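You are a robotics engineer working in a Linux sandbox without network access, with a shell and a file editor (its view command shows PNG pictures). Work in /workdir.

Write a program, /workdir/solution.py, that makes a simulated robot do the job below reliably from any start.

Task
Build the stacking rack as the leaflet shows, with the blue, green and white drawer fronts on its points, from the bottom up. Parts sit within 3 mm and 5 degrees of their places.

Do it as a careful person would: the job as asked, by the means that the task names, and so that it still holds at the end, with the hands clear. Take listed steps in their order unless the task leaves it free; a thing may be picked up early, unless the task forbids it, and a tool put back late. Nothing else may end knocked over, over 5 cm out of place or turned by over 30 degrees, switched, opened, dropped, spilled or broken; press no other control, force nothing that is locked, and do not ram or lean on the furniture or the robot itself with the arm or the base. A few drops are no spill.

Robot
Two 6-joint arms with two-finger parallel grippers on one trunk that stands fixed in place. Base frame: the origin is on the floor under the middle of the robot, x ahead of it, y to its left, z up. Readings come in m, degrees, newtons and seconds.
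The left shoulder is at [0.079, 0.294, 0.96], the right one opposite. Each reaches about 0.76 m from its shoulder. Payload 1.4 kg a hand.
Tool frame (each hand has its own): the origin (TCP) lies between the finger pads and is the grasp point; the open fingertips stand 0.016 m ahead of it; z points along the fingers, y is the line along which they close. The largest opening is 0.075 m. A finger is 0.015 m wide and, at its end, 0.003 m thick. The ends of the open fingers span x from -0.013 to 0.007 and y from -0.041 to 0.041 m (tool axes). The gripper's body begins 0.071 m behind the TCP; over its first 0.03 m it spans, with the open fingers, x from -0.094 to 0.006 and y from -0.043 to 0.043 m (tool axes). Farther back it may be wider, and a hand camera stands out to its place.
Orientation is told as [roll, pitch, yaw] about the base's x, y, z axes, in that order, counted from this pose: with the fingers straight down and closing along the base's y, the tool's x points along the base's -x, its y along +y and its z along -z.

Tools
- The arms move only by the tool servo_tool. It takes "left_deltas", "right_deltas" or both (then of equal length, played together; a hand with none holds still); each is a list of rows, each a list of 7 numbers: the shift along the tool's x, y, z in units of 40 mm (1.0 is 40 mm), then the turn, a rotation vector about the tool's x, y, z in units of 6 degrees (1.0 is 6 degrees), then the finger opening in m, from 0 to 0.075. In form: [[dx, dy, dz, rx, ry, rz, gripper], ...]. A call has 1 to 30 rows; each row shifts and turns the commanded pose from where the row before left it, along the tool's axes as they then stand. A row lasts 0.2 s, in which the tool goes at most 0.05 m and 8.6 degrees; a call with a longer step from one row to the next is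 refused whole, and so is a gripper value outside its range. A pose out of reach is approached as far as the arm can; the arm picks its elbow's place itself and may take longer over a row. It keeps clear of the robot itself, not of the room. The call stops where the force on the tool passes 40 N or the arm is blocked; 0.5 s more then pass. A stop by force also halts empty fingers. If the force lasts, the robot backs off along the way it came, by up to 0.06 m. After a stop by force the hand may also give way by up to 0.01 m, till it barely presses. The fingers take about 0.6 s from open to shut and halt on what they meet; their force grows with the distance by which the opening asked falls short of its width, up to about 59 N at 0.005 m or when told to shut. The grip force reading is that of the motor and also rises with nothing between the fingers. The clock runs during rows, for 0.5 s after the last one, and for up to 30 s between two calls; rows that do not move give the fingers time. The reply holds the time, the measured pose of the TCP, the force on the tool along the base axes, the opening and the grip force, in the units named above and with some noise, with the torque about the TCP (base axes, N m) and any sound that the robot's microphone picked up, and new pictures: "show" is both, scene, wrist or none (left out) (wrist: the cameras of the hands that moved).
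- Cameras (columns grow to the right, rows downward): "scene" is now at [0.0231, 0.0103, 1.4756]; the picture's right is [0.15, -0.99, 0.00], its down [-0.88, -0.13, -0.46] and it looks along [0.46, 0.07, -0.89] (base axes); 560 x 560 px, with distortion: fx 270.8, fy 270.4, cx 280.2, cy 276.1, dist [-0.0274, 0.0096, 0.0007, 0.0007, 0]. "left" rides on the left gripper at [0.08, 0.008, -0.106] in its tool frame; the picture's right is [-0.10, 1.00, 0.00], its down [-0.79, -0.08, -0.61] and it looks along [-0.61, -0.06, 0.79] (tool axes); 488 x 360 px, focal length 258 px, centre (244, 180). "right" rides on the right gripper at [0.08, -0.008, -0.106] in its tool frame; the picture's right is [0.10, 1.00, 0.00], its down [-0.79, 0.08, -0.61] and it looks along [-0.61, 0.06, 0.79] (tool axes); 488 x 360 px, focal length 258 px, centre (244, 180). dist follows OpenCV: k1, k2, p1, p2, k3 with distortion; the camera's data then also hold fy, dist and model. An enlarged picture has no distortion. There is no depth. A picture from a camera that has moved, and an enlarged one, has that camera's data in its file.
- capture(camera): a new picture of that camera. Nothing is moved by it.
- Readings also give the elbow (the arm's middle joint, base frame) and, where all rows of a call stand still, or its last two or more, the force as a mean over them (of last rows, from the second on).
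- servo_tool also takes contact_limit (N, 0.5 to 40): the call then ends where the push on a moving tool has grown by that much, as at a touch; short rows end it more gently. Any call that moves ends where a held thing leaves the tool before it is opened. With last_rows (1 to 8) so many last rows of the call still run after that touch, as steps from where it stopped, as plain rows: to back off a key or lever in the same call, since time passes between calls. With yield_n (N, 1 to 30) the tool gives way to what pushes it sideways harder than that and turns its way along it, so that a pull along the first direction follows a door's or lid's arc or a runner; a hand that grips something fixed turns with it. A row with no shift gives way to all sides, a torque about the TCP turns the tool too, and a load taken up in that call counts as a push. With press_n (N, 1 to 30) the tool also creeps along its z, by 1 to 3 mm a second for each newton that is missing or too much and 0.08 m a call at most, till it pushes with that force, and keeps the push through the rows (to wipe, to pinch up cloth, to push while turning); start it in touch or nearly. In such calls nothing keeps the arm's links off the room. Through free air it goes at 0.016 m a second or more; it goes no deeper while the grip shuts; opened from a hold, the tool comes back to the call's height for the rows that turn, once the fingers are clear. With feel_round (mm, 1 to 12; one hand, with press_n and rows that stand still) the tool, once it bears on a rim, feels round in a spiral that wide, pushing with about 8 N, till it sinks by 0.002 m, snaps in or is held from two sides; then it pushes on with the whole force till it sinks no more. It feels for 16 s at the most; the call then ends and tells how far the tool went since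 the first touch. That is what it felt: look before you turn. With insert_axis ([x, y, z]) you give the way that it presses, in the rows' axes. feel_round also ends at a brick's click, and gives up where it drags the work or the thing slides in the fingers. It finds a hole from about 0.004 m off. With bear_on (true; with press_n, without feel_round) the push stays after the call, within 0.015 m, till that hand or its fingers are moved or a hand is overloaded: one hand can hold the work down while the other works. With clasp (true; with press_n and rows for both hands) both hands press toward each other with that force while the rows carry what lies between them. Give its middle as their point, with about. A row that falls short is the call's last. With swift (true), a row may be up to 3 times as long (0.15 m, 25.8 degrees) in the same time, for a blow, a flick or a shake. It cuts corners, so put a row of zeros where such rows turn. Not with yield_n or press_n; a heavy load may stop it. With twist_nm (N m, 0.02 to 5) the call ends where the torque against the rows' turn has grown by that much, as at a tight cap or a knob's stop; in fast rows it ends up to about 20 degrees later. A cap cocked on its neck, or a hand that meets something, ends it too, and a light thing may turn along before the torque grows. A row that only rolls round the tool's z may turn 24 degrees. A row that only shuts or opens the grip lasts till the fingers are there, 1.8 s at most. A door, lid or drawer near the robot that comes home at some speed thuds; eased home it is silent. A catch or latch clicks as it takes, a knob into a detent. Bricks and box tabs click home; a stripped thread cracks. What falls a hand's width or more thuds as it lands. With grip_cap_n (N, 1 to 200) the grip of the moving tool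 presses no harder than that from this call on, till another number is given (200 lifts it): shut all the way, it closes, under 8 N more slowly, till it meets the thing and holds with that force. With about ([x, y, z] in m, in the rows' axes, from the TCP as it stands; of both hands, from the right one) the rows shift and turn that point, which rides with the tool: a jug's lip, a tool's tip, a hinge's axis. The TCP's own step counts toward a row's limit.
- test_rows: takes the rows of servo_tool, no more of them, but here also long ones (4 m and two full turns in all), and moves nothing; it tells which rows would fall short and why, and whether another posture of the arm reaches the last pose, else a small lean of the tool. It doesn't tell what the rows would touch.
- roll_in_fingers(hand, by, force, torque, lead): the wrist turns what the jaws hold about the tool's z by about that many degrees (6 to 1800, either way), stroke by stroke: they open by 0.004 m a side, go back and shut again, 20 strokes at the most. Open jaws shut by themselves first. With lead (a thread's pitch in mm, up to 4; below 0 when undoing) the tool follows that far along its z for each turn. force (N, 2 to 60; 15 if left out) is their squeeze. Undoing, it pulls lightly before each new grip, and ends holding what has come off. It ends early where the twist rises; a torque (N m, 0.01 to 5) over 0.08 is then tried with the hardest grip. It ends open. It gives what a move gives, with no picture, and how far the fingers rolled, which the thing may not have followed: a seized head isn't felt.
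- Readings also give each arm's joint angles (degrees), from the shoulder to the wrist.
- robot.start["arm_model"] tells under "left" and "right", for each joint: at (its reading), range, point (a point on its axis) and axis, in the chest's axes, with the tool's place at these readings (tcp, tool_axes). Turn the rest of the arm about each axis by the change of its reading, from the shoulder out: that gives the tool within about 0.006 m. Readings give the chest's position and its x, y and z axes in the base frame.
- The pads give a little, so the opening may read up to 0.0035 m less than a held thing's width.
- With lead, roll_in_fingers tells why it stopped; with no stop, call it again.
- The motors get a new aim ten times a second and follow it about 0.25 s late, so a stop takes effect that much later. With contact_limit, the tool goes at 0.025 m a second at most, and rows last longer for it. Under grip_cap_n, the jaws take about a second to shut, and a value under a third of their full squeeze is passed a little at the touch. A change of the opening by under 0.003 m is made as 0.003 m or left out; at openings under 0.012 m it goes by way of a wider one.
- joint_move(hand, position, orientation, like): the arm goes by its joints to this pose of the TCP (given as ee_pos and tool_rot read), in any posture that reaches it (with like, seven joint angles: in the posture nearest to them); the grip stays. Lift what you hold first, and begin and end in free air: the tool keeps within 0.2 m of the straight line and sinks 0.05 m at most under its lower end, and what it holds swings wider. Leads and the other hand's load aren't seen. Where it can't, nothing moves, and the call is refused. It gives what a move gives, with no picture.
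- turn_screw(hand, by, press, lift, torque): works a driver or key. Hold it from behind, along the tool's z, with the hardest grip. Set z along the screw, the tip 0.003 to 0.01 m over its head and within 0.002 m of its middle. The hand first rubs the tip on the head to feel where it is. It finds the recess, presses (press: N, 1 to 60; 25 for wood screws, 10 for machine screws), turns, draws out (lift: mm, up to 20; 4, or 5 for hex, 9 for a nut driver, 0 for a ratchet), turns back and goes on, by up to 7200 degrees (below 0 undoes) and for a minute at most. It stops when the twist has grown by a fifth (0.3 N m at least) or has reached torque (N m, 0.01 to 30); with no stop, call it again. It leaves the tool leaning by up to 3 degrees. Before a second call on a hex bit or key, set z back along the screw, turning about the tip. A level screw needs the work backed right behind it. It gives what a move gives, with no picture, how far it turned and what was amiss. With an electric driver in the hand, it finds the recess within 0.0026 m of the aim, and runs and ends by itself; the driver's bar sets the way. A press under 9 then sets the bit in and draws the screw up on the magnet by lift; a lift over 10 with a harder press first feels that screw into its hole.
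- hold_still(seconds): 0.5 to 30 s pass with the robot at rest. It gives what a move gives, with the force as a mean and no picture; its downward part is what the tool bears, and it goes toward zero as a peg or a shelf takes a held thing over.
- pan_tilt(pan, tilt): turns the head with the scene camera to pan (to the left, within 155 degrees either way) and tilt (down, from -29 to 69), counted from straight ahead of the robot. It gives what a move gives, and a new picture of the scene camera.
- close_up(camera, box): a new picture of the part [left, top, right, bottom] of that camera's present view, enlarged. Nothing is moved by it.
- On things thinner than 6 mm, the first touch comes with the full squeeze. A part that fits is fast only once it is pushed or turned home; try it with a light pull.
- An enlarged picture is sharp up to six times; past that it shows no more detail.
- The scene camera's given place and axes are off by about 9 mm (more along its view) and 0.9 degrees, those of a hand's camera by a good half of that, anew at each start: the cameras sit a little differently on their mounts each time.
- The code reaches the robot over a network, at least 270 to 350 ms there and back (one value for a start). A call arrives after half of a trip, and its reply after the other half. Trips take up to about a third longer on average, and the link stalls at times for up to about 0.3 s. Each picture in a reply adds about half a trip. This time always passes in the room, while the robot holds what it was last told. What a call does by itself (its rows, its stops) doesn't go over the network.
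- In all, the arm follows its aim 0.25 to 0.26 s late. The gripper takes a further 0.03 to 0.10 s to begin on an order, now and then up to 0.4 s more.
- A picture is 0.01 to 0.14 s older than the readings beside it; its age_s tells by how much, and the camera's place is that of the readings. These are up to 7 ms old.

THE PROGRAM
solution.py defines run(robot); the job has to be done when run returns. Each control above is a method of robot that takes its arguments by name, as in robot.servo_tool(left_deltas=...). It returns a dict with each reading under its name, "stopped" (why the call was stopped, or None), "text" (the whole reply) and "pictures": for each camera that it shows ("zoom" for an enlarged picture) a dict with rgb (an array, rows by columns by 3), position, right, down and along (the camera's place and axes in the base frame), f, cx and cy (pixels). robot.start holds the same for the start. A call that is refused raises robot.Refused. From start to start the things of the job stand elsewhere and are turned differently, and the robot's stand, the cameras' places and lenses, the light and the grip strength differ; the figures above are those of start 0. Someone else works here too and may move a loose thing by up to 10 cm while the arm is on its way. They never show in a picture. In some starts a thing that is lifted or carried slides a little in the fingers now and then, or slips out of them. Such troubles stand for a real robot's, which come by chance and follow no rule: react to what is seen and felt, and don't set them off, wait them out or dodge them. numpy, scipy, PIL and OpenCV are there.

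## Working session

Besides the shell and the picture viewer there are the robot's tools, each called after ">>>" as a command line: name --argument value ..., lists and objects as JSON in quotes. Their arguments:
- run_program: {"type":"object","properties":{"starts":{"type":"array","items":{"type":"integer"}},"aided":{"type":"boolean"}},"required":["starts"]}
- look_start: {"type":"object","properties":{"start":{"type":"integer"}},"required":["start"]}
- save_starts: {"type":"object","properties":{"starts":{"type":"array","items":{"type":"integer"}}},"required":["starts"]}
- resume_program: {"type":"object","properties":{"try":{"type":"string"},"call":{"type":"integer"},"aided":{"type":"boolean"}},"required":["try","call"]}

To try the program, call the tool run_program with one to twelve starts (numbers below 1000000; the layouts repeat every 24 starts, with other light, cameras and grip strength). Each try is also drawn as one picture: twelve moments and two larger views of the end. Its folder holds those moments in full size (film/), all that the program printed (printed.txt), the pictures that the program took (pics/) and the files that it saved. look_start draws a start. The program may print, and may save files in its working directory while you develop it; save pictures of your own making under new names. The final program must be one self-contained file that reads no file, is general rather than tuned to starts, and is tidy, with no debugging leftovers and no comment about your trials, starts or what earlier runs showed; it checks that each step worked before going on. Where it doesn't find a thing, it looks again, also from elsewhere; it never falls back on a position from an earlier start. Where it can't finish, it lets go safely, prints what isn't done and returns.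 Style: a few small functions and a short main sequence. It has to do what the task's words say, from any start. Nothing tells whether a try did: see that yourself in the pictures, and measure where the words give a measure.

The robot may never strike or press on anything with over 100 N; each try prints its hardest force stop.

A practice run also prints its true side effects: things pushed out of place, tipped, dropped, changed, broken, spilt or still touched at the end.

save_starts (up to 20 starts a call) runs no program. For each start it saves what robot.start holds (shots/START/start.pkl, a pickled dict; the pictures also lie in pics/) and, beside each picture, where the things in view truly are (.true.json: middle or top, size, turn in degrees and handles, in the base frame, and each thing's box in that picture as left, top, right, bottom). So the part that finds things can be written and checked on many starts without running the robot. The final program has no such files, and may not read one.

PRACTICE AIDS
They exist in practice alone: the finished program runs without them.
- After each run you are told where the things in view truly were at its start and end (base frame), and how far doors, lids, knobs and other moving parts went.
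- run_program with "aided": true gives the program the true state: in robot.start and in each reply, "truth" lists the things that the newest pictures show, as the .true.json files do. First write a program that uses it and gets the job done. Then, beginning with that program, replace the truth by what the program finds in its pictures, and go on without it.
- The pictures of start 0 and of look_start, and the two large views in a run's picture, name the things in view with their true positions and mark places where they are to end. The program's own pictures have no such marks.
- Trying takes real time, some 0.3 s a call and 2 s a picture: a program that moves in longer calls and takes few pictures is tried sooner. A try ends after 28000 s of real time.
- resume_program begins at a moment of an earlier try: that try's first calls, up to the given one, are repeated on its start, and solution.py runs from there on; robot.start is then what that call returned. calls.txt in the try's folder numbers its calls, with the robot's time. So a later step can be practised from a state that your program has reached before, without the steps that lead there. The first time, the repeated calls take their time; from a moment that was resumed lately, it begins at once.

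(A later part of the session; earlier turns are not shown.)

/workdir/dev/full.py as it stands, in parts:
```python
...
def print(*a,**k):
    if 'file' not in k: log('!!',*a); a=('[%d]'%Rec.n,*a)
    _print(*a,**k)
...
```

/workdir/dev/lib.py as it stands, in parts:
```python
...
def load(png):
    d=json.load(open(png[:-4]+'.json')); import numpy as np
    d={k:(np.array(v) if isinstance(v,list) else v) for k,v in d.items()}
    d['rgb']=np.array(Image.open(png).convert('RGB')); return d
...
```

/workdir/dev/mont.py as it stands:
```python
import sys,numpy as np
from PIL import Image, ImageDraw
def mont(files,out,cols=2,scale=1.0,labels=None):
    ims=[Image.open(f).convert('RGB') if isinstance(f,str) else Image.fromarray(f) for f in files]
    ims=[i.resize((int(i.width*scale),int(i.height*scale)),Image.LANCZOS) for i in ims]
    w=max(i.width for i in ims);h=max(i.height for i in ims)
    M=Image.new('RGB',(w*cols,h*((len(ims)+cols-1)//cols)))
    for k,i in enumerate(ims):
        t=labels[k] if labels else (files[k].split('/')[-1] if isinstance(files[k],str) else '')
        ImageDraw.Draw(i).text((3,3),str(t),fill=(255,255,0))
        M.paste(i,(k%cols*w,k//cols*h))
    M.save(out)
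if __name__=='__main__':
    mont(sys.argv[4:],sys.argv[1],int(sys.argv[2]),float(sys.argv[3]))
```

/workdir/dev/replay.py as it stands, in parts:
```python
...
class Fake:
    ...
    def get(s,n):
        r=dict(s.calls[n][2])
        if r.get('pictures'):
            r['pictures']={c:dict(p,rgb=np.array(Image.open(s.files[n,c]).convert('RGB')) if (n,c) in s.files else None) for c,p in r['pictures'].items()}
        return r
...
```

```bash
cd /workdir; cat src/j_job.py
```

```text
# ---------------------------------------------------------------- the job

# Postures for learning an arm's errors: turn aside, distance, height, pitch, side tilt, roll.
SIGHTS = [(0, 0.30, 0.24, 0, 0, 0), (-20, 0.38, 0.19, 10, 15, 45), (20, 0.38, 0.19, 10, -15, -45),
          (0, 0.48, 0.17, 25, 0, 0), (0, 0.28, 0.15, 20, 0, 0)]
SURE = 0.7          # the share of a part's edges that has to match for it to be surely in its place
RELAY = ASIDE + 1.5  # the cost of laying a part down and taking it anew
HANDY = 1.2         # the cost of the hardest seat, up to which the base stands well


class Job:
    """Decides what to do next. Each move's method does one thing, and gives True once nothing is left to do."""

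    def __init__(self, robot):
        self.robot, self.world, self.head = robot, World(), None
        self.arms = [Arm(robot, self.world, side) for side in ('left', 'right')]
        self.base, self.site = self.world.base, None
        self.groups = leaflet()
        self.steps = list(dict.fromkeys(step for group in self.groups for step in group))
        self.random, self.failed, self.failures = np.random.default_rng(0), False, 0

    # Looking

    def park(self, *but):
        for arm in self.arms:
            if arm not in but and np.abs(arm.q - arm.home).max() > 8 * DEG:
                arm.travel(arm.home)

    def head_view(self):
        self.park()
        picture = mosaic(self.robot, 'scene', (0, 185, 370), (90, 275), 190, 190)
        self.head = self.head or Frame(self.world.belief, None, camera_pose(picture), spread(9, 9, 15, 1, 1, 1))
        return View(picture, self.head)

    def survey(self, latest=()):
        """Checks the loose and the latest fitted parts with the head, and seeks those that are not in their places."""
        world, view = self.world, self.head_view()
        doubts = {part: part.doubt(4 * UNSURE) for part in world.loose() if part.parent is self.base}
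        doubts.update({part: part.doubt(RAISED) for part in latest if not part.slides()})
        shares = world.observe(view, doubts=doubts, limit=2)
        if shares.get(self.base, 1) < SURE:
            detect_rack(world, view)
            shares = world.observe(view, doubts=doubts, limit=2)
        unsure = [part for part in (*world.loose(), *latest) if shares.get(part, 1) < SURE]
        for part in unsure:
            part.found = False
        detect(world, view, LOOKS)
        for part in unsure:
            part.found = part.found or shares[part] > 0.4
            part.step = part.step if part.found else None
        for part in world.parts:
            part.misses = 0

    def sight(self, arm, ahead, distance, height, pitch, tilt=0, roll=0):
        """Takes the hand to a place over the table, and takes a picture there."""
        pose = (shift(*arm.linkage.hub[:2], self.world.table.pose()[2, 3] + height) @ turn(2, ahead)
                @ shift(distance) @ turn(1, np.pi - pitch * DEG) @ turn(0, tilt * DEG) @ turn(2, roll * DEG))
        self.park(arm)
        return approach(arm, pose, 0)

    def prepare(self):
        """Maps the table, and looks at the parts from several postures, which tells the arms' and cameras' errors."""
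        world = self.world
        self.robot.pan_tilt(pan=12, tilt=57)
        view = self.head_view()
        detect(world, view, [name for name in LOOKS if name != 'post'])
        if not world.known():
            raise Trouble('no parts are to be seen')
        for _ in range(3):
            map_table(world, view)
            detect(world, view, LOOKS)
        for arm in self.arms[::-1]:
            places = np.array([part.pose()[:2, 3] for part in world.known()]) - arm.linkage.hub[:2]
            ahead = bearing((places / norm(places)[:, None] ** 4).sum(0))
            for aside, *posture in SIGHTS:
                arm.look(self.sight(arm, ahead + aside * DEG, *posture), limit=0.7)
        if world.missing():
            self.seek()
        return True

    def seek(self):
        """Looks for the missing parts from elsewhere, with the hands' cameras."""
        for arm, ahead, pitch in itertools.product(self.arms, (-35, 0, 35), (-15, 15)):
            if self.world.missing():
                with contextlib.suppress(Trouble):
                    self.sight(arm, (ahead + self.random.uniform(-12, 12)) * DEG, 0.36, 0.29, pitch)
                    view = View(mosaic(self.robot, arm.side, (0, 240), (0, 130), 248, 183), arm.camera)
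                    self.world.observe(view, arm.fingers(), limit=0.7)
                    detect(self.world, view, LOOKS, arm.fingers())

    # Weighing the choices

    def scene(self, part, keep=()):
        """Everything but the part; loose parts can be put aside unless they are to be kept."""
        movable = self.world.loose(part, *keep)
        return Scene(self.world, [other.planned() for other in self.world.known(part, *movable)], movable)

    def rack_pose(self):
        return self.base.pose() if self.site is None else self.site

    def rack(self, last):
        """The rack as it will stand when that step's turn has come."""
        earlier = self.steps[:self.steps.index(last)]
        return [(self.base.shape, self.rack_pose()), *((SHAPES[step.kind], self.rack_pose() @ step.seat) for step in earlier)]

    def last_step(self, part):
        return [step for step in self.steps if step.name == part.name][-1]

    def picks(self, part, scene, grips=None):
        """The costs of taking the part; after failures they are shuffled a little, so that other ways get tried."""
        costs = grip_costs(self.arms, grips or GRIPS[part.kind], part.pose(), scene, taking=True)
        return costs + 0.6 * min(self.failures, 4) * self.random.random(costs.shape)

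    def seat_costs(self, step, scene):
        grips, descent = GRIPS[step.kind], step.descent
        return grip_costs(self.arms, grips, shift(z=descent.drop) @ self.rack_pose() @ step.seat, scene,
                          useful=[np.where(grips.blind, np.inf, 0)] * 2, rise=descent.rise, gape=descent.gape)

    def next_use(self, step):
        """How a part for the step will be taken up: the grips, their costs at the seat, and the rack by then."""
        seats = self.seat_costs(step, Scene(self.world, self.rack(step)))
        return GRIPS[step.kind], np.minimum(seats.min(1, keepdims=True), ASIDE + 2), self.rack(step)

    def find_spot(self, part, grips, picks, avoid=NO_BALLS, use=None):
        """The best place on the table for the part: the cost of getting it there and onward, the pose, the hold."""
        next_grips, next_costs, rack = use or self.next_use(self.last_step(part))
        others = [other.placed() for other in self.world.known(part)]
        now, later = Scene(self.world, others), Scene(self.world, others + rack)
        rests = [np.eye(4), *TIPPED['post'][:part.kind == 'post' and part.tipped()]]
        spots, gaps = map(np.concatenate, zip(*(free_spots(self.world, part.shape, rest, later.fixed, avoid, self.random)
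                                                for rest in rests)))
        risks = 3 * np.exp(-gaps / 0.015) + 2 * np.exp(-self.world.inland[cells(spots[:, :3, 3])] / 0.04)

        def costs(i, now=None, later=None):
            there = grip_costs(self.arms, grips, spots[i], now, useful=picks.min(1)).min(-2, keepdims=True)
            onward = (grip_costs(self.arms, next_grips, spots[i], later, taking=True) + next_costs).min()
            return picks + there + onward + risks[i]

        rough = np.array([costs(i).min() for i in range(len(spots))])
        best = np.inf, None, None
        for i in np.argsort(rough)[:60]:
            if rough[i] < best[0] - 0.4:
                hold = Hold(self.arms, grips, costs(i, now, later))
                best = min(best, (hold.cost, spots[i], hold), key=lambda option: option[0])
        return best

    def ways_to_pull(self, rail, scene):
        """Ways in which the rail can be pulled toward an arm: cost, arm, point, way, and the ground that it sweeps."""
        for arm, point in itertools.product(self.arms, np.outer(POINTS, X[:2]) * MM):
            out = (rail.pose() @ shift(*point))[:2, 3] - arm.linkage.hub[:2]
            for aside, length in itertools.product(range(-90, 91, 30), (0.05, 0.1, 0.16)) if norm(out) < 0.85 else ():
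                way = -length * turn(2, bearing(out) + aside * DEG)[:3, 0]
                poses = np.array([trail(rail.pose(), point, way, slowness)[2::2] for slowness in (0.11, 0.3)])
                swept = ground(rail.shape, poses.reshape(-1, 4, 4), 10 * MM)
                cost = scene.ground_cost(swept) + 5 * length + abs(aside) / 90
                if np.isfinite(cost):
                    cost += np.mean([min(grip_costs(self.arms, GRIPS['rail'], pose, scene, True).min(), 3 * ASIDE)
                                     for pose in poses[:, -1]])
                    yield cost, arm, point, way, swept

    def plan_pull(self, rail, scene):
        """The best way to rake a rail into reach with a tie."""
        best = Pull(np.inf)
        if rail.kind != 'rail' or rail.tipped():
            return best
        ways = sorted(self.ways_to_pull(rail, scene), key=lambda option: option[0])
        for tie in (part for part in self.world.loose() if part.kind == 'tie'):
            around = self.scene(tie, [rail])
            picks, relay = self.picks(tie, around, RAKES), self.picks(tie, around).min() + RELAY
            rest = Scene(self.world, scene.placed, [part for part in scene.movable if part is not tie])
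            for cost, arm, point, way, swept in ways:
                ahead = bearing((rail.pose() @ shift(*point))[:2, 3] - arm.linkage.hub[:2])
                for heading in ahead + np.array([0, -25, 25]) * DEG if cost + min(picks.min(), relay) < best.cost else ():
                    ties = shift(*np.outer(way, np.linspace(0, 1, 5))) @ hook_pose(rail.pose(), point, heading)
                    held = place_balls(ties, tie.shape.ground + [0, 0, 0, 3 * MM]).reshape(-1, 4)
                    hooks = grip_costs(self.arms, RAKES, ties, rest)[:, :, :1].max(0)
                    hooks[1 - self.arms.index(arm)] = np.inf
                    hold = Hold(self.arms, RAKES, hooks + np.minimum(picks, relay) + cost + rest.ground_cost(held))
                    if hold.cost < best.cost:
                        use = None if (hooks + picks).min() <= hooks.min() + relay else (RAKES, hooks, [])
                        space = np.r_[swept, held, hold.space(ties @ hold.turn)]
                        best = Pull(hold.cost, rail, point, heading, way, tie, hold, space, use)
        return best

    def plan_site(self):
        """The best way to pull the base by a pin to where its seats are in easy reach: cost, path, hold, space."""
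        start, scene, grips = self.base.pose(), self.scene(self.base), GRIPS['base']
        ways = np.outer(np.geomspace(0.03, 0.3, 10), turn(2, np.arange(0, 360, 15) * DEG)[:, :3, 0]).reshape(-1, 3)
        picks, best = self.picks(self.base, scene), (np.inf,)
        for pin in np.array(PINS) * MM:
            at_pin = np.where(norm((grips.turns[:, None] @ grips.poses)[..., :2, 3] - pin) < MM, picks, np.inf)
            paths = trail(start, pin, ways, 0.22)
            costs = np.array([scene.ground_cost(ground(self.base.shape, path[1:], 14 * MM)) for path in paths]) / 2
            free = np.isfinite(costs)
            sites = self.site_costs(paths[free, -2:]).max(1)
            costs[free] += 8 * norm(ways[free]) + 2 * sites + 2 * (sites > HANDY)
            for i in np.argsort(costs)[:30]:
                if costs[i] + at_pin.min() < best[0] - 0.2:
                    along = grip_costs(self.arms, grips, paths[i, 2::3], scene, useful=at_pin.min(1)).max(0)
                    hold = Hold(self.arms, grips, costs[i] + at_pin + along)
                    if hold.cost < best[0]:
                        space = np.r_[hold.space(paths[i]), ground(self.base.shape, paths[i, 1:], 14 * MM)]
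                        best = hold.cost, paths[i], hold, space
        return best

    def site_costs(self, sites):
        """How awkward the hardest of the top seats is, for each pose of the base; failing all else, nearer is better."""
        worst = 0
        for step in self.steps[-5:]:
            grips = GRIPS[step.kind]
            easy = np.where((grips.costs < 1.5) & ~grips.blind, 0, np.inf)
            costs = grip_costs(self.arms[:1], grips, sites @ step.seat, useful=[easy], rise=step.descent.above + 8 * MM)
            worst = np.maximum(worst, (costs + grips.costs).min((-3, -2, -1)))
        return np.minimum(worst, 15 * norm(sites[..., :2, 3] - self.arms[0].linkage.hub[:2]))

    # Moves

    def clear(self, scene, space, keep, avoid=NO_BALLS):
        """Puts aside one of the parts that stand in the space. Gives True if there was none."""
        blockers = scene.blockers(space)
        if blockers:
            part = min(blockers, key=lambda part: self.picks(part, self.scene(part, keep)).min())
            self.put_aside(part, keep, np.r_[avoid, space])
        return not blockers

    def put_aside(self, part, keep=(), avoid=NO_BALLS, use=None):
        scene = self.scene(part, keep)
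        picks = self.picks(part, scene)
        if not np.isfinite(picks.min()):
            return self.free([part], keep, avoid)
        cost, spot, hold = self.find_spot(part, GRIPS[part.kind], picks, avoid, use)
        if not np.isfinite(cost):
            raise Trouble(f'there is no room to put the {part.name} aside')
        if self.clear(scene, hold.entry_space(part.pose()), (*keep, part), avoid):
            self.park(hold.arm)
            take(hold, part)
            set_down(hold.arm, spot)

    def lay_down(self, arm, avoid=NO_BALLS):
        """Puts what the arm holds on the best free spot."""
        part = arm.held
        row = invert(part.local), np.eye(4)[None], arm.width, arm.width, 0.0, False
        picks = np.where([[[other is arm]] for other in self.arms], 0, np.inf)
        cost, spot, _ = self.find_spot(part, Grips(part.kind, len(GRIPS[part.kind].turns), [row]), picks, avoid)
        if not np.isfinite(cost):
            raise Trouble(f'there is no room to put the {part.name} down')
        set_down(arm, spot)

    def free(self, parts, keep=(), avoid=NO_BALLS):
        """Works on one of some parts that cannot be gripped as they lie. On the rack, the front may have to give way."""
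        plate, group = self.world.plate(), next(group for group in self.groups if not all(map(Step.done, group)))
        if plate.step in group and any(part.parent is self.base for part in parts):
            plate.step = None
            return
        tipped = [part for part in parts if part.tipped() and part.kind in ('rail', 'tie')]
        if tipped:
            return self.right(tipped[0], keep, avoid)
        plan = min((self.plan_pull(part, self.scene(part, keep)) for part in parts), key=lambda plan: plan.cost)
        if not np.isfinite(plan.cost):
            raise Trouble(f'a {parts[0].name} is out of reach')
        self.rake(plan, (*keep, plan.rail), avoid)

    def right(self, part, keep, avoid):
        """Pushes over a rail or tie that lies on its side."""
        scene, poses = self.scene(part, keep), toppling(part)
        start = Scene(self.world, [part.placed()])
        costs = grip_costs(self.arms, PUSHES, poses[::3], scene, True, gape=0).max(0)
        hold = Hold(self.arms, PUSHES, costs + grip_costs(self.arms, PUSHES, poses[0], start, gape=0) / 2)
        if not np.isfinite(hold.cost):
            raise Trouble(f'a {part.name} that lies on its side is out of reach')
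        if self.clear(scene, hold.space(poses, 0), (*keep, part), avoid):
            self.park(hold.arm)
            topple(hold, part)

    def rake(self, plan, keep, avoid):
        """Pulls a rail nearer with a tie for a hook, once the tie lies right and nothing is in the way."""
        arm, tie = plan.hold.arm, plan.tie
        if plan.use:
            return self.put_aside(tie, keep, np.r_[avoid, plan.space], plan.use)
        if self.clear(self.scene(tie, keep), np.r_[plan.space, plan.hold.entry_space(tie.pose())], (*keep, tie), avoid):
            self.park(arm)
            take(plan.hold, tie)
            pull(arm, plan.rail, plan.point, plan.heading, plan.way)
            self.lay_down(arm, np.r_[avoid, plan.space])

    def move_base(self):
        """Slides the base to where the arm reaches all of its seats."""
        self.site = None
        if not self.base.found:
            self.seek()
        if not self.base.found:
            raise Trouble('the base is not to be seen')
        if self.site_costs(self.base.pose()) < HANDY + 0.3:
            return True
        plan = self.plan_site()
        if not np.isfinite(plan[0]):
            raise Trouble('the base cannot be brought into reach')
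        _, path, hold, space = plan
        self.site = path[-1]
        if self.clear(self.scene(self.base), space, ()):
            self.park(hold.arm)
            drag(hold, self.base, path)

    def last_scene(self, part):
        return Scene(self.world, self.rack(self.last_step(part)))

    def hemmed(self, part):
        """Whether the rack will make the part hard to grip by the time of its last turn."""
        return grip_costs(self.arms, GRIPS[part.kind], part.pose(), self.last_scene(part), taking=True).min() > TIGHT

    def rescue(self):
        """Moves a part away that the growing rack would cut off."""
        for part in self.world.loose():
            if not part.laid and self.hemmed(part) and self.plan_pull(part, self.last_scene(part)).cost > 2 * ASIDE:
                return self.put_aside(part)
        return True

    def fit(self, group):
        """Works toward the group's next step: its front first, then the farthest."""
        left = [step for step in group if not step.done()]
        if not left:
            return self.inspect(group)
        if any(step.kind == 'front' and step.done() and not step.sits() for step in group):
            self.inspect(group[:1])
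            return False
        if any(self.settle(part, step) for step in left for part in self.world.loose() if part.name == step.name):
            return False
        far = {step: norm((self.base.pose() @ step.seat)[:2, 3] - self.arms[0].linkage.hub[:2]) for step in left}
        step = max(left, key=lambda step: (step.kind == 'front', far[step]))
        for part in self.world.loose():
            if part.parent is self.base and part.name != step.name:
                return self.put_aside(part)
        stock = [part for part in self.world.loose() if part.name == step.name]
        if not stock:
            self.seek()
            raise Trouble(f'a {step.name} was not to be seen')
        grips, options = GRIPS[step.kind], []
        for part in stock:
            scene = self.scene(part)
            picks, seats = self.picks(part, scene), self.seat_costs(step, scene)
            if not np.isfinite(seats.min()):
                raise Trouble(f'the seat for a {step.name} is out of reach')
            hold = Hold(self.arms, grips, picks + seats.min(1, keepdims=True))
            cost = min(hold.cost, picks.min() + RELAY) - 2 * self.hemmed(part)
            options.append((cost, part, scene, hold, Hold(self.arms, grips, hold.only(seats)), picks.min()))
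        cost, part, scene, hold, seated, pick = min(options, key=lambda option: option[0])
        if not np.isfinite(cost):
            return self.free(stock)
        if hold.cost > pick + RELAY:
            return self.put_aside(part, use=self.next_use(step))
        seat = shift(z=step.descent.drop) @ self.base.pose() @ step.seat
        space = np.r_[hold.entry_space(part.pose()), seated.space(seat, step.descent.gape), ground(part.shape, seat[None], 0)]
        if self.clear(scene, space, (part,)):
            self.park(hold.arm)
            take(hold, part)
            self.mount(hold.arm, step)

    def mount(self, arm, step):
        """Puts the held part on the rack."""
        part = arm.held
        self.world.belief.loosen(self.base, spread(0.4, 0.4, 0, 0, 0, 0.15))
        release(arm, self.base, put(arm, self.base, step.seat, step.descent), step.descent)
        step.tries, step.presses = step.tries + 1, 0
        if not self.accept(part, step):
            raise Trouble(f'the {part.name} does not sit right')
        self.failures = 0

    def nearest_seat(self, part, step):
        seats = self.base.pose() @ step.seat @ GRIPS[step.kind].turns
        return seats[norm((seats - part.pose())[:, :3, 0]).argmin()]

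    def accept(self, part, step):
        """Counts the part as fitted if it sits right."""
        seat = self.nearest_seat(part, step)
        aside, height = misfit(part, seat)
        if aside < 5 * MM and -6 * MM < height < 2.5 * MM and not part.tipped():
            step.part, part.step = part, step
            if step.descent.pinned:
                part.attach(self.base, seat, PINNED, seat)
        return step.done()

    def settle(self, part, step):
        """Attends to a loose part on the step's pins, which may sit right after all or need a push. Gives True if so."""
        if not (step.descent.pinned and part.parent is self.base and not step.done()):
            return False
        if self.accept(part, step):
            return True
        seat = self.nearest_seat(part, step)
        aside, height = misfit(part, seat)
        if part.kind == 'post' or step.presses > 1 or aside > 3 * MM or not 0 < height < step.descent.above - 8 * MM:
            return False
        hold = Hold(self.arms, PRESSES, self.picks(part, self.scene(part, self.world.parts), PRESSES))
        step.presses += 1
        if np.isfinite(hold.cost):
            self.park(hold.arm)
            press(hold, part, seat)
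        return True

    def inspect(self, group):
        """Measures the group's parts with the head. One that is off its seat counts as loose again."""
        for step in group:
            self.world.belief.loosen(step.part, RESTING * (step.kind == 'front'))
        self.survey([step.part for step in group])
        for step in group:
            if not step.sits():
                step.part.step, step.tries = None, step.tries + step.descent.pinned
        return all(step.done() for step in group)

    def recover(self):
        """Frees the hands after a move that failed."""
        for arm in self.arms:
            if arm.held:
                arm.grip(0.0)
            if arm.held and arm.width < 5 * MM:
                arm.held.found, arm.held = False, None
            if np.abs(arm.q - arm.home).max() > 8 * DEG:
                arm.rise(0.04)
            if arm.held:
                self.lay_down(arm)

    def repeat(self, move, *arguments):
        """Makes the move until nothing is left for it to do; after a failure it frees the hands and looks again."""
        self.failures = 0
        for _ in range(40):
            try:
                if self.failed:
                    self.recover()
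                if self.head and (self.failed or any(part.lost() for part in self.world.parts)):
                    self.survey()
                self.failed = False
                if move(*arguments):
                    return
            except (Trouble, self.robot.Refused) as trouble:
                print(f'Trouble: {trouble}.')
                self.failed, self.failures = True, self.failures + 1
                if self.failures > 10:
                    break
        raise Trouble('the work makes no headway')

    def build(self):
        if not any(step.done() for step in self.steps):
            self.repeat(self.move_base)
        for group in self.groups:
            if not all(step.done() for step in group):
                if group is not self.groups[0]:
                    with contextlib.suppress(Trouble):
                        self.repeat(self.rescue)
                self.repeat(self.fit, group)

    def finish(self):
        """Frees the hands, draws them back, and tells what is not done."""
        if any(arm.held for arm in self.arms):
            with contextlib.suppress(Trouble, self.robot.Refused):
                self.recover()
        with contextlib.suppress(Trouble, self.robot.Refused):
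            for arm in self.arms:
                if arm.held:
                    let_go(arm)
            self.park()
        left = [step.name for step in self.steps if not step.done()]
        print('Not fitted: ' + ', '.join(left) + '.' if left else 'The rack is built.')


def run(robot):
    job = Job(robot)
    try:
        job.repeat(job.prepare)
        job.build()
    except Trouble as trouble:
        print(f'Giving up: {trouble}.')
    finally:
        job.finish()
```

```bash
cd /workdir/dev; ls; cat build.py hooks.py full.py vec.py drop.py ed.py rs.py; cat sm.sh lg.sh mf.sh
```

```text
aims.py
an1.py
an10.py
an11.py
an12.py
an13.py
an14.py
an15.py
an16.py
an17.py
an2.py
an3.py
an4.py
an5.py
an6.py
an7.py
an8.py
an9.py
base_exp.py
build.py
cal1.py
cal2.py
cal3.py
cal4.py
calls.py
cm.py
dbgroute.py
dims.py
dims2.py
drop.py
e1.py
e10.py
e2.py
e3.py
e4.py
e5.py
e6.py
e7.py
e8.py
e9.py
e_tmp.py
ed.py
fake.py
fit0.py
fric.py
fs.py
full.py
heads.py
hole.py
hooks.py
jt.py
kin.py
kn.py
layout.pkl
lg.sh
lib.py
maps.npz
meas.py
meas2.py
mf.sh
mont.py
off.py
ol.py
ol0.py
ortho.py
plot.py
pre.py
reach.py
relayout.py
replay.py
rs.py
rv.py
show.py
sim.py
sites.py
sm.sh
st.py
stiff.py
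t1.py
t2.py
t3.py
t4.py
tb.py
tb2.py
tb3.py
tee.py
tie1.py
tip.py
tq.py
tq2.py
tq3.py
tr.py
vec.py
vv.sh
x1.py
x2.py
x3.py
x4.py
x5.py
x6.py
x7.py
x8.py
x9.py
import sys
from lib import source
s=source()
for f in sys.argv[1:]: s+=open('/workdir/dev/'+f).read()
open('/workdir/solution.py','w').write(s)


# ======================= development hooks
import pickle as _pk, time as _tm, os as _os, traceback as _tb
np.set_printoptions(precision=2, suppress=True, linewidth=200)
_LOG = open('dev.log', 'w') if not globals().get('REPLAY') else None
def log(*a):
    print('[%d]' % Rec.n, *a, file=_LOG, flush=True)
class Rec:
    n = 0; seen = {}
    def __init__(s, robot):
        s._r = robot; s.start = robot.start; s.Refused = robot.Refused; s.truth = robot.start.get('truth')
        s._f = open('calls.pkl', 'wb') if not globals().get('REPLAY') else None
        s._save('start', {}, robot.start); Rec.me = s
    def _save(s, name, k, r):
        if s._f:
            r = dict(r)
            if 'pictures' in r: r['pictures'] = {c: {a: b for a, b in p.items() if a != 'rgb'} for c, p in r['pictures'].items()}
            _pk.dump((name, k, r), s._f); s._f.flush()
    def __getattr__(s, name):
        def f(**k):
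            r = getattr(s._r, name)(**k); Rec.n += 1; s._save(name, k, r); s.last = r
            if r.get('truth'):
                s.truth = r['truth']
                for o in s.truth: Rec.seen[o['name'].split()[0 if 'front' in o['name'] else -1]] = o.get('centre')
            if r.get('stopped') or 'sound' in r.get('text', ''): log('STOP/SOUND', r.get('stopped'), [l for l in r['text'].split('\n') if 'sound' in l])
            return r
        return f
_observe = World.observe
def observe(self, view, balls=NO_BALLS, doubts=(), limit=0.5):
    before = view.camera.pose(); held = [p for p in self.known() if isinstance(p.parent, Arm)]; hb = [p.local for p in held]
    out = _observe(self, view, balls, doubts, limit); d = to_step(invert(before) @ view.camera.pose())
    log('  see cam%.1fmm/%.2f' % (norm(d[:3]) / MM, norm(d[3:]) / DEG), ' '.join('%s%s:%.2f' % ('*' * (p in doubts), tag(p), s) for p, s in out.items()),
        *['inhand %s' % (to_step(invert(b) @ p.local) / [MM, MM, MM, DEG, DEG, DEG]).round(1) for p, b in zip(held, hb)])
    if globals().get('ON_VIEW'): ON_VIEW(self, view, balls, out)
    return out
World.observe = observe
def tag(p): return p.name[:2] + str(p.slot.start // 6 - 1)
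class _P(_pk.Pickler):
    def persistent_id(s, o):
        if isinstance(o, type) and globals().get(o.__name__) is o: return o.__name__
        if isinstance(o, Rec): return 'ROBOT'
class _U(_pk.Unpickler):
    def persistent_load(s, i): return getattr(Rec, 'me', None) if i == 'ROBOT' else globals()[i]
def snapshot(job):
    if not globals().get('REPLAY'):
        _os.makedirs('snap', exist_ok=True)
        with open('snap/%04d.pkl' % (Rec.n + Rec.base), 'wb') as f: _P(f).dump(job)
def restore(path):
    with open(path, 'rb') as f: return _U(f).load()
Rec.base = 0
def _say(name,text):
    f=globals()[name]
    def g(*a,**k):
        log('>>',name,text(*a,**k),'t=%.0f'%Rec.me.last.get('time',0) if hasattr(Rec.me,'_r') and 'last' in vars(Rec.me) else ''); return f(*a,**k)
    globals()[name]=g
def _pitch(T): return np.degrees(np.arccos(-T[2,2]))
_say('clasp',lambda hold,part:'%s %s cost %.1f skew %d pitch %.0f at %s grip %s head %.0f'%(hold.arm.side,tag(part),hold.cost,hold.span>hold.width,_pitch(part.pose()@hold.pose),part.pose()[:3,3].round(3),(hold.grips.poses[hold.row][:3,3]/MM).round(),bearing(hold.pose[:,1])/DEG%180-90))
_say('put',lambda arm,frame,seat,*a,**k:'%s %s'%(tag(arm.held),(frame.pose()@seat)[:3,3].round(3)))
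_say('pull',lambda arm,rail,p,h,way:'%s %s %s'%(tag(rail),p,way))
_say('drag',lambda hold,part,P:(lambda goal:'%s %d'%((goal-part.pose())[:3,3],(bearing(goal[:,0])-bearing(part.pose()[:,0]))/DEG))(P[-1]))
_say('press',lambda hold,part,seat:tag(part))
_say('release',lambda arm,*a,**k:'width %.1f'%(arm.width/MM))
_say('detect_rack',lambda *a:'')
_misfit=misfit
def misfit(part,seat):
    out=_misfit(part,seat); log('  misfit %.1f %.1f'%(out[0]/MM,out[1]/MM)); return out
_print=print
def print(*a,**k):
    if 'file' not in k: log('!!',*a); a=('[%d]'%Rec.n,*a)
    _print(*a,**k)
def _snap(name):
    f=getattr(Job,name)
    def g(self,*a,**k):
        if name in('fit','move_base','rescue'): snapshot(self)
        log('==',name,'done',sum(s.done() for s in self.steps))
        if name=='inspect': _fronts(self,'wrist')
        out=f(self,*a,**k)
        if name=='inspect': _fronts(self,'head'); log('  offs',*['%s %s'%(tag(s.part),((invert(s.seat)@s.part.local)[:3,3]/MM).round(1)) for s in a[0]],out)
        if name=='survey' and self.world.missing(): log('MISSING',*map(tag,self.world.missing()))
        return out
    setattr(Job,name,g)
def _fronts(job,what):
    p=[s.part for s in job.steps if s.kind=='front' and s.part]
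    if not p or p[-1].parent is not job.base: return
    p=p[-1]; t=Rec.seen; k=p.name.split()[0]; s=''
    if k in t and 'base' in t: s='true %s'%((np.array(t[k])-t['base'])@job.base.pose()[:3,:2]*1000).round(1)
    log('FRONT',what,tag(p),(p.local[:2,3]/MM).round(1),s)
for _n in ('inspect','fit','move_base','rescue','survey','seek'): _snap(_n)
_run=run
RESUME=None
def run(robot):
    global RESUME
    robot=Rec(robot)
    try:
        if isinstance(RESUME,list):
            def key(r): return np.ravel([p['position'] for p in (r.get('pictures') or {}).values()] or r['left_ee_pos'])
            def at(run,n):
                f=open('/workdir/runs/%s/calls.pkl'%run,'rb')
                for _ in range(n+1): c=_pk.load(f)
                k=key(c[2]); return np.abs(k-key(robot.start)).max() if len(k)==len(key(robot.start)) else 1e9
            RESUME='/workdir/runs/%s/snap/%04d.pkl'%min(RESUME,key=lambda r:at(*r)); log(RESUME)
        if RESUME:
            job=restore(RESUME); Rec.base=int(RESUME[-8:-4])
            try: globals().get('PRELUDE',lambda job:0)(job); job.build()
            except Trouble as t: print('Giving up',t)
            finally: job.finish()
        else: _run(robot)
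    except Exception:
        log(_tb.format_exc()); print('CRASH',_tb.format_exc()[-200:])
    finally:
        log('END calls',Rec.n,'cpu %.0f'%_tm.process_time())
def vec(arm):
    part=arm.held; base=arm.world.base
    seats=np.concatenate([base.pose()@s.seat@GRIPS[part.kind].turns for s in JOB.steps if s.kind==part.kind]); T=part.pose()
    s=seats[(norm((seats-T)[:,:3,0])+20*norm((seats-T)[:,:3,3])).argmin()]
    l=unit(arm.pose()[:3,1]*(X+Y)); f=np.cross(l,Z); e=(T-s)[:3,3]*1e3; r=to_step(T@invert(s))[3:]/DEG
    return np.array([e@f,e@l,e[2],r[2],r@l]).round(1)
_ch=check_hold
def check_hold(arm,reply,target=None):
    _ch(arm,reply,target)
    v=vec(arm)
    if arm.held.kind in('tie','rail') and np.abs(v[:3]).max()<40: log('  VEC',v)
_build=Job.build
def _b(self):
    global JOB
    JOB=self; return _build(self)
Job.build=_b
# ---- development only: lets go of carried parts at random moments, to try the recovery
_R=None; _COUNT=[None]; DROP_P=dict(post=0.4,rail=0.25,tie=0.35,front=0.25)
_take=take
def take(hold,part):
    global _R
    if _R is None: _R=np.random.default_rng(int(abs(Rec.me.start['left_ee_pos'][0]*1e4+Rec.me.start['right_ee_pos'][1]*1e5+Rec.me.start['pictures']['scene']['position'][0]*1e6)))
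    _COUNT[0]=int(_R.integers(4,50)) if _R.random()<DROP_P[part.kind] else None
    _take(hold,part)
_ga=Rec.__getattr__
def _getattr(s,name):
    f=_ga(s,name)
    if name!='servo_tool': return f
    def g(**k):
        arm=next((a for a in globals()['JOB'].arms if a.held and a.side+'_deltas' in k),None) if 'JOB' in globals() else None
        if not arm or _COUNT[0] is None: return f(**k)
        key=arm.side+'_deltas'; rows=np.array(k[key])
        if rows[0,6]>0: _COUNT[0]=None; return f(**k)
        if _COUNT[0]>=len(rows): _COUNT[0]-=len(rows); return f(**k)
        i=_COUNT[0]; _COUNT[0]=None; rows=np.r_[rows[:i+3],np.zeros((2,7))]; rows[i:,6]=0.036
        r=f(**{key:rows.tolist(),'show':'none'}); arm.sense(r); P=arm.held.pose()[:3,3]
        log('!! DROP',tag(arm.held),P.round(2),'from rack %.2f'%norm((P-arm.world.base.pose()[:3,3])[:2]))
        return dict(r,stopped='test drop')
    return g
Rec.__getattr__=_getattr
def sub(f,a,b,n=1):
    import glob
    p=glob.glob(f'/workdir/src/{f}_*.py')[0]; s=open(p).read()
    assert s.count(a)>=1,(f,a[:60]); assert n==0 or s.count(a)==n,(f,s.count(a),a[:60]); open(p,'w').write(s.replace(a,b))
def swap(f,start,end,new):
    """replaces from the start marker up to (not including) the end marker; end None = end of file"""
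    import glob
    p=glob.glob(f'/workdir/src/{f}_*.py')[0]; s=open(p).read(); i=s.index(start); j=len(s) if end is None else s.index(end,i+1)
    open(p,'w').write(s[:i]+new+s[j:])
"""replay from a snapshot: G,job,go = resume(run, snap, src)"""
from replay import *
def load(run,src=None):
    d=glob.glob(f'/workdir/runs/{run}')[0]; G={'REPLAY':True}
    exec(compile(src or open(d+'/solution.py').read(),'s','exec'),G); G['log']=lambda *a:None; G['_print']=lambda *a,**k:None
    return d,G
def snaps(d): return sorted(int(os.path.basename(f)[:4]) for f in glob.glob(d+'/snap/*.pkl'))
def resume(d,G,n,fake=None):
    f=fake or Fake(d); f.n=n; r=G['Rec'](f); G['Rec'].n=n
    return G['restore'](d+'/snap/%04d.pkl'%n)
def first(d,done):
    import re
    L=open(d+'/dev.log').read().split('\n')
    for l,nx in zip(L,L[1:]):
        m=re.match(r'\[(\d+)\] == fit done (\d+)',l)
        if m and int(m[2])==done and 'inspect' not in nx: return int(m[1])
#!/bin/bash
# short story of runs
for d in /workdir/runs/$1; do echo "=== $(basename $d)"; python3 - $d <<'P'
import sys,re
out=[];n=0
for l in open(sys.argv[1]+'/dev.log'):
    m=re.match(r'\[(\d+)\] (.*)',l)
    if not m: continue
    n,t=m.groups(); w=t.split()
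    if w[:2]==['>>','clasp']: out.append('\n'*0+'[%s]%s:%s%s'%(n,w[2][0].upper(),w[3],'s'*int(w[7])))
    elif w[:2]==['>>','put']: out.append('>'); tries=0
    elif w[:1]==['misfit']: out[-1]+='.'; last=w[1]+'/'+w[2]
    elif w[:2] in(['>>','drag'],['>>','pull'],['>>','press'],['>>','topple']): out.append('[%s]'%n+t[3:].upper().split('T=')[0])
    elif w[:1]==['!!']: out.append('[%s]'%n+t.replace('Trouble: ','').replace('the ','')[:90])
    elif w[:2]==['FRONT','head']: out.append('{%s}'%t[11:].replace('  ',' ').replace('[ ','['))
    elif w[:2] in(['==','seek'],['>>','detect_rack']) or w[0]=='MISSING': out.append('[%s]'%n+t[:40])
    elif w[:2]==['==','survey']: out.append('S')
    elif w[0] in('STOP/SOUND','END','FINAL'): out.append('[%s]'%n+t[:24]+'..'+t[45:90] if w[0]!='END' else t)
print(' '.join(out))
P
done
#!/bin/bash
# lg.sh RUN from to [width]: compact log
awk -F'[][]' -v a=$2 -v b=$3 '$2>=a && $2<=b' /workdir/runs/$1/dev.log | sed 's/inhand/ih/; s/  */ /g' | cut -c1-${4:-150}
#!/bin/bash
# mf.sh RUN from to: misfits only
awk -F'[][]' -v a=$2 -v b=$3 '$2>=a && $2<=b' /workdir/runs/$1/dev.log | grep -v " see " | sed 's/  */ /g; s/ misfit //' | cut -c1-110 | tr '\n' ' '; echo
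```

```bash
cd /workdir/dev; cat heads.py; for r in 196 197 199; do echo == $r; grep -E "!!|MISSING" /workdir/runs/028*$r*/dev.log | cut -c1-90 | awk '{k=$0; sub(/^\[[0-9]+\]/,"",k); if(k!=p) print; p=k}' | head -24; done; ls /workdir/runs | tail -9
```

```text
"""heads.py RUN:n[:x,y] ...: head mosaics with overlay, cut out about a place"""
from rs import *
ims=[];lab=[]
for a in sys.argv[1:]:
    run,n,*at=a.split(':'); n=int(n); d,G=load(run); f=Fake(d)
    n=next(i for i in range(n,len(f.calls)) if all(f.calls[i-k][0]=='close_up' and f.calls[i-k][1]['camera']=='scene' for k in range(6)))
    job=G['restore'](d+'/snap/%04d.pkl'%min(snaps(d),key=lambda s:abs(s-n-.1))); f.n=n-6
    view=G['View'](G['mosaic'](f,'scene',(0,185,370),(90,275),190,190),job.head); z=float(os.environ.get('HZ',1.2)); W,H=eval(os.environ.get('WH','(210,160)'))
    o=overlay(G,job.world,view,G['NO_BALLS'],z,{}) if not os.environ.get('RAW') else np.array(Image.fromarray(view.rgb).resize(tuple((view.size*z).astype(int)),Image.BICUBIC))
    p=np.array([*eval(at[0]),.76]) if at else job.base.pose()[:3,3]+[0,0,.05]
    u,v=(view.project(G['apply'](G['invert'](view.camera.pose()),p[None]))[0]*z).astype(int)
    o=np.pad(o,((H,H),(W,W),(0,0))); ims.append(o[v:v+2*H,u:u+2*W]); lab.append(a[-16:])
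mont(ims,'/workdir/v/a.png',min(len(ims),int(os.environ.get('COLS',3))),1,lab)
== 196
[170] !! DROP po12 [0.46 0.   0.86] from rack 0.27
[171] !! Trouble: the left arm fell short: test drop.
[192] !! DROP po17 [0.54 0.08 0.86] from rack 0.20
[193] !! Trouble: the left arm fell short: test drop.
[246] !! DROP po18 [0.46 0.17 0.79] from rack 0.11
[247] !! Trouble: the left arm fell short: test drop.
[271] !! DROP po18 [0.46 0.19 0.85] from rack 0.08
[272] !! Trouble: the left arm fell short: test drop.
[281] MISSING po18
[341] !! Trouble: a post is out of reach.
[347] MISSING po18
[347] !! Trouble: a post is out of reach.
[353] MISSING po18
[353] !! Trouble: a post is out of reach.
[359] MISSING po18
[359] !! Trouble: a post is out of reach.
[365] MISSING po18
[365] !! Trouble: a post is out of reach.
[371] MISSING po18
[371] !! Trouble: a post is out of reach.
[377] MISSING po18
[377] !! Trouble: a post is out of reach.
[383] MISSING po18
[383] !! Trouble: a post is out of reach.
== 197
[226] !! DROP po17 [0.47 0.47 0.79] from rack 0.11
[227] !! Trouble: the left arm fell short: test drop.
[251] !! DROP po17 [0.54 0.26 0.86] from rack 0.12
[252] !! Trouble: the left arm fell short: test drop.
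[301] !! DROP po15 [0.45 0.09 0.85] from rack 0.27
[302] !! Trouble: the left arm fell short: test drop.
[311] MISSING po17
[365] !! Trouble: a post is out of reach.
[722] !! Giving up: the work makes no headway.
[722] !! Not fitted: post, post, rail, rail, white front, tie, tie.
== 199
[84] !! DROP ra8 [0.44 0.04 0.77] from rack 0.29
[85] !! Trouble: the left arm fell short: test drop.
[118] !! DROP ra8 [0.43 0.14 0.86] from rack 0.19
[119] !! Trouble: the left arm fell short: test drop.
[184] !! DROP po15 [0.56 0.36 0.78] from rack 0.11
[185] !! Trouble: the left arm fell short: test drop.
[241] !! DROP po16 [0.46 0.22 0.79] from rack 0.11
[242] !! Trouble: the left arm fell short: test drop.
[309] !! Trouble: a post is out of reach.
[704] !! Giving up: the work makes no headway.
[704] !! Not fitted: post, rail, rail, white front, tie, tie.
027_start179
028_start192
028_start193
028_start194
028_start195
028_start196
028_start197
028_start198
028_start199
```

```bash
cd /workdir/dev; RAW=1 HZ=1.3 COLS=3 python3 heads.py '028*196:341' '028*197:365' '028*199:309' '028*194:186' '028*198:150' '028*193:50'
```

```text
(no output)
```

View /workdir/v/a.png

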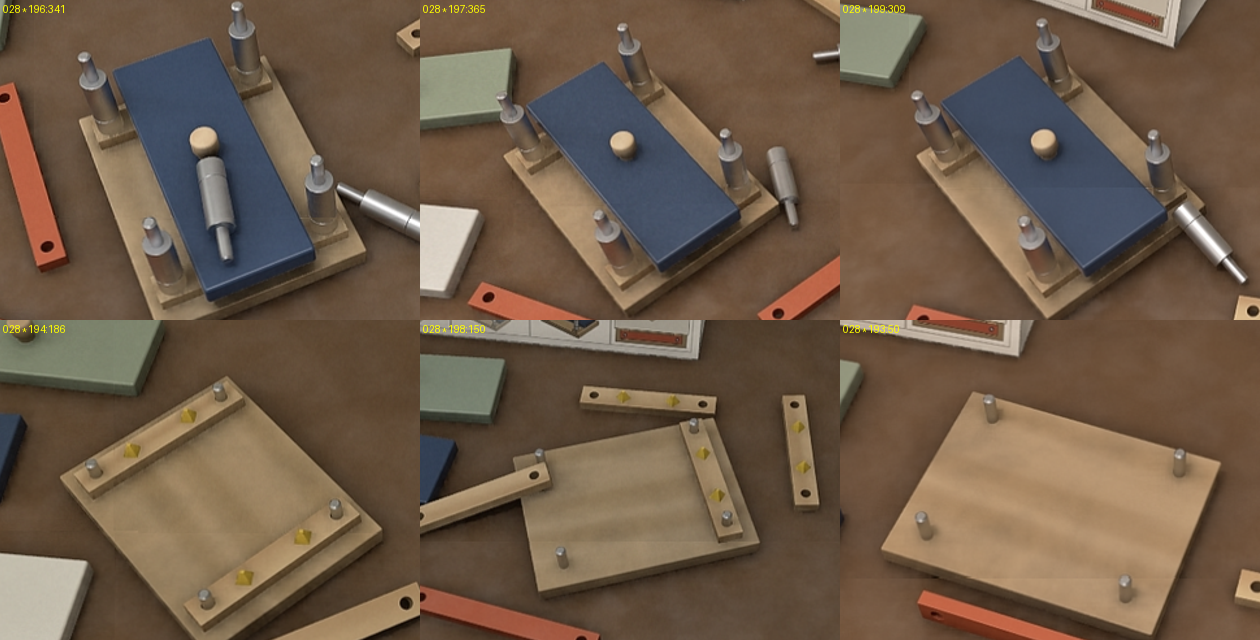

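```bash
cd /workdir/dev; cat replay.py lib.py; grep -E "!!|MISSING" /workdir/runs/028*{194,195,192}*/dev.log | sed 's/.*start//; s/.dev.log//' | cut -c1-80 | awk '{k=$0; sub(/^[0-9]+:\[[0-9]+\]/,"",k); if(k!=p && k!=q) print; q=p; p=k}' | grep -v "test drop" | head -50; python3 - <<'P'
import pickle,glob
f=open(glob.glob('/workdir/runs/028*198/calls.pkl')[0],'rb')
for i in range(170):
    c=pickle.load(f)
    if i>150 and c[2].get('truth'): print(i,c[0],[o for o in c[2]['truth'] if 'rail' in o['name']][:2]); break
P
```

```text
"""replay.py RUN [experiment files] ; env SHOW=call numbers, QUIET"""
from lib import *
import numpy as np
class End(BaseException): pass
class Fake:
    class Refused(Exception): pass
    def __init__(s,d):
        s.d=d;f=open(d+'/calls.pkl','rb');s.calls=[]
        try:
            while 1: s.calls.append(pickle.load(f))
        except (EOFError,pickle.UnpicklingError): pass
        s.files={}
        for cam in ('left','right','scene','zoom'):
            files=sorted(glob.glob(f'{d}/pics/*_{cam}.png'),key=lambda f:int(os.path.basename(f).split('_')[0])); ns=[(n,cam) for n,c in enumerate(s.calls) if cam in (c[2].get('pictures') or {})]
            s.files.update(zip(ns[::-1],files[::-1]) if len(files)!=len(ns) else zip(ns,files))
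        s.n=0;s.start=s.get(0);s.strict=True
    def get(s,n):
        r=dict(s.calls[n][2])
        if r.get('pictures'):
            r['pictures']={c:dict(p,rgb=np.array(Image.open(s.files[n,c]).convert('RGB')) if (n,c) in s.files else None) for c,p in r['pictures'].items()}
        return r
    def __getattr__(s,name):
        def f(**k):
            s.n+=1
            if s.n>=len(s.calls) or s.n>int(os.environ.get('UPTO',1e9)): raise End
            if s.calls[s.n][0]!=name or set(k)!=set(s.calls[s.n][1]) or k.get('show')!=s.calls[s.n][1].get('show'): print('DIVERGED at',s.n,name,s.calls[s.n][0]); raise End
            return s.get(s.n)
        return f
def replay(run,src=None,on_view=None,quiet=False):
    d=glob.glob(f'/workdir/runs/{run}')[0]; G={'REPLAY':True,'ON_VIEW':on_view and (lambda *a:on_view(G,*a))}
    exec(compile(src or open(d+'/solution.py').read(),'solution.py','exec'),G)
    if quiet: G['log']=lambda *a:None
    try: G["run"](Fake(d))
    except Exception as e: print("TROUBLE",repr(e))
    except End: pass
    return G
if __name__=='__main__':
    show=[int(x) for x in os.environ.get('SHOW','').split()];ims=[];lab=[]
    if show: os.environ.setdefault('UPTO',str(max(show)))
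    def on_view(G,world,view,balls,out):
        if G['Rec'].n in show:
            sc=float(os.environ.get('SC',1.6)); lab.append(G['Rec'].n)
            if view.size[0]<600:
                b=(np.array(eval(os.environ.get('BOX','(0,0,488,360)')))*sc).astype(int); ims.append(overlay(G,world,view,balls,sc,out)[b[1]:b[3],b[0]:b[2]])
            else:
                z=float(os.environ.get('HZ',1.5)); o=overlay(G,world,view,balls,z,out) if not os.environ.get('RAW') else np.array(Image.fromarray(view.rgb).resize((int(1800*z),int(1200*z)),Image.BICUBIC))
                at=world.base.pose()[:3,3]+[0,0,.1] if not os.environ.get('AT') else np.array(eval(os.environ['AT']))
                u,v=(view.project(G['apply'](G['invert'](view.camera.pose()),at[None]))[0]*z).astype(int); w,h=int(244*sc),int(180*sc)
                ims.append(o[max(v-h,0):v+h,max(u-w,0):u+w])
    src=source()+''.join(open('/workdir/dev/'+f).read() for f in sys.argv[2:]) if len(sys.argv)>2 else None
    replay(sys.argv[1],src,on_view,bool(os.environ.get('QUIET',show)))
    if ims: mont(ims,'/workdir/v/a.png',min(len(ims),int(os.environ.get('COLS',2))),1,lab)
import sys,json,pickle,glob,time,os
sys.path.insert(0,'/workdir/dev')
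def source(upto='z'):
    return ''.join(open(f).read() for f in sorted(glob.glob('/workdir/src/*.py')) if os.path.basename(f)[0]<=upto)
from PIL import Image
def load(png):
    d=json.load(open(png[:-4]+'.json')); import numpy as np
    d={k:(np.array(v) if isinstance(v,list) else v) for k,v in d.items()}
    d['rgb']=np.array(Image.open(png).convert('RGB')); return d
from mont import mont
def overlay(G,world,view,balls=None,scale=2,shares=None):
    import cv2,numpy as np
    im=cv2.resize(view.rgb,None,fx=scale,fy=scale,interpolation=cv2.INTER_CUBIC); S=world.solids()
    for part in world.known():
        P,T=view.outline(part.shape if hasattr(part,'step') else part,part.pose(),S,G['NO_BALLS'] if balls is None else balls)
        if not len(P): continue
        uv,n,_=view.linearise(part.pose(),P,T); m=view.nearest_edges(uv,n,2)
        for u,e in zip(uv,m): cv2.circle(im,tuple(int(x) for x in ((u+.5)*scale-.5)*16),14,(0,255,0) if abs(e)<1 else (255,0,0),-1,cv2.LINE_AA,4)
        if shares and part in shares: cv2.putText(im,'%.2f'%shares[part],tuple(int(x) for x in uv.mean(0)*scale),0,0.45,(0,255,255),1,cv2.LINE_AA)
    return im
194:[96] !! Trouble: the rail is not where it was expected.
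194:[134] !! DROP ra10 [0.43 0.27 0.79] from rack 0.08
194:[186] !! Trouble: the rail lies on another face.
194:[342] !! Trouble: the rail is not where it was expected.
194:[428] !! DROP po14 [0.38 0.3  0.8 ] from rack 0.11
194:[477] !! DROP ra7 [0.47 0.05 0.77] from rack 0.29
194:[507] !! Trouble: the rail lies on another face.
194:[517] !! Trouble: the rail is not where it was expected.
194:[537] !! Trouble: the rail lies on another face.
194:[607] !! Giving up: the work makes no headway.
194:[608] !! Not fitted: rail, green front, post, post, post, post, rail, rail, 
195:[88] !! DROP ra8 [0.36 0.05 0.87] from rack 0.31
195:[108] !! DROP ra11 [0.5  0.44 0.82] from rack 0.11
195:[164] !! Trouble: a rail that lies on its side is out of reach.
195:[341] !! DROP po14 [0.49 0.15 0.86] from rack 0.19
195:[351] MISSING po14
195:[435] !! Trouble: a rail that lies on its side is out of reach.
195:[511] !! DROP ra7 [0.56 0.3  0.88] from rack 0.12
195:[563] !! Trouble: a rail that lies on its side is out of reach.
195:[641] !! DROP gr2 [0.46 0.34 0.87] from rack 0.01
195:[651] MISSING gr2
195:[681] !! Trouble: a green front was not to be seen.
195:[1060] !! Giving up: the work makes no headway.
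195:[1061] !! Not fitted: green front, post, post, post, post, rail, rail, white
192:[180] !! DROP po18 [0.48 0.09 0.86] from rack 0.19
192:[191] MISSING po18
192:[263] !! DROP po18 [0.53 0.4  0.92] from rack 0.13
192:[403] !! DROP po15 [0.5  0.39 0.86] from rack 0.11
192:[522] !! DROP ra9 [0.45 0.   0.78] from rack 0.28
192:[545] !! DROP ra9 [0.42 0.22 0.95] from rack 0.09
192:[555] MISSING ra9
192:[573] !! Trouble: a rail was not to be seen.
192:[873] !! Giving up: the work makes no headway.
192:[874] !! Not fitted: rail, white front, tie, tie.
151 servo_tool [{'name': 'pointed rail', 'centre': [0.49, 0.331, 0.755], 'size': [0.026, 0.158, 0.022], 'yaw': -149.0, 'tilt': 172, 'foot_top_z': [0.733, 0.777]}, {'name': 'pointed rail', 'centre': [0.397, -0.354, 0.751], 'size': [0.026, 0.158, 0.022], 'yaw': 127.0, 'tilt': 0, 'foot_top_z': [0.74, 0.762]}]
```

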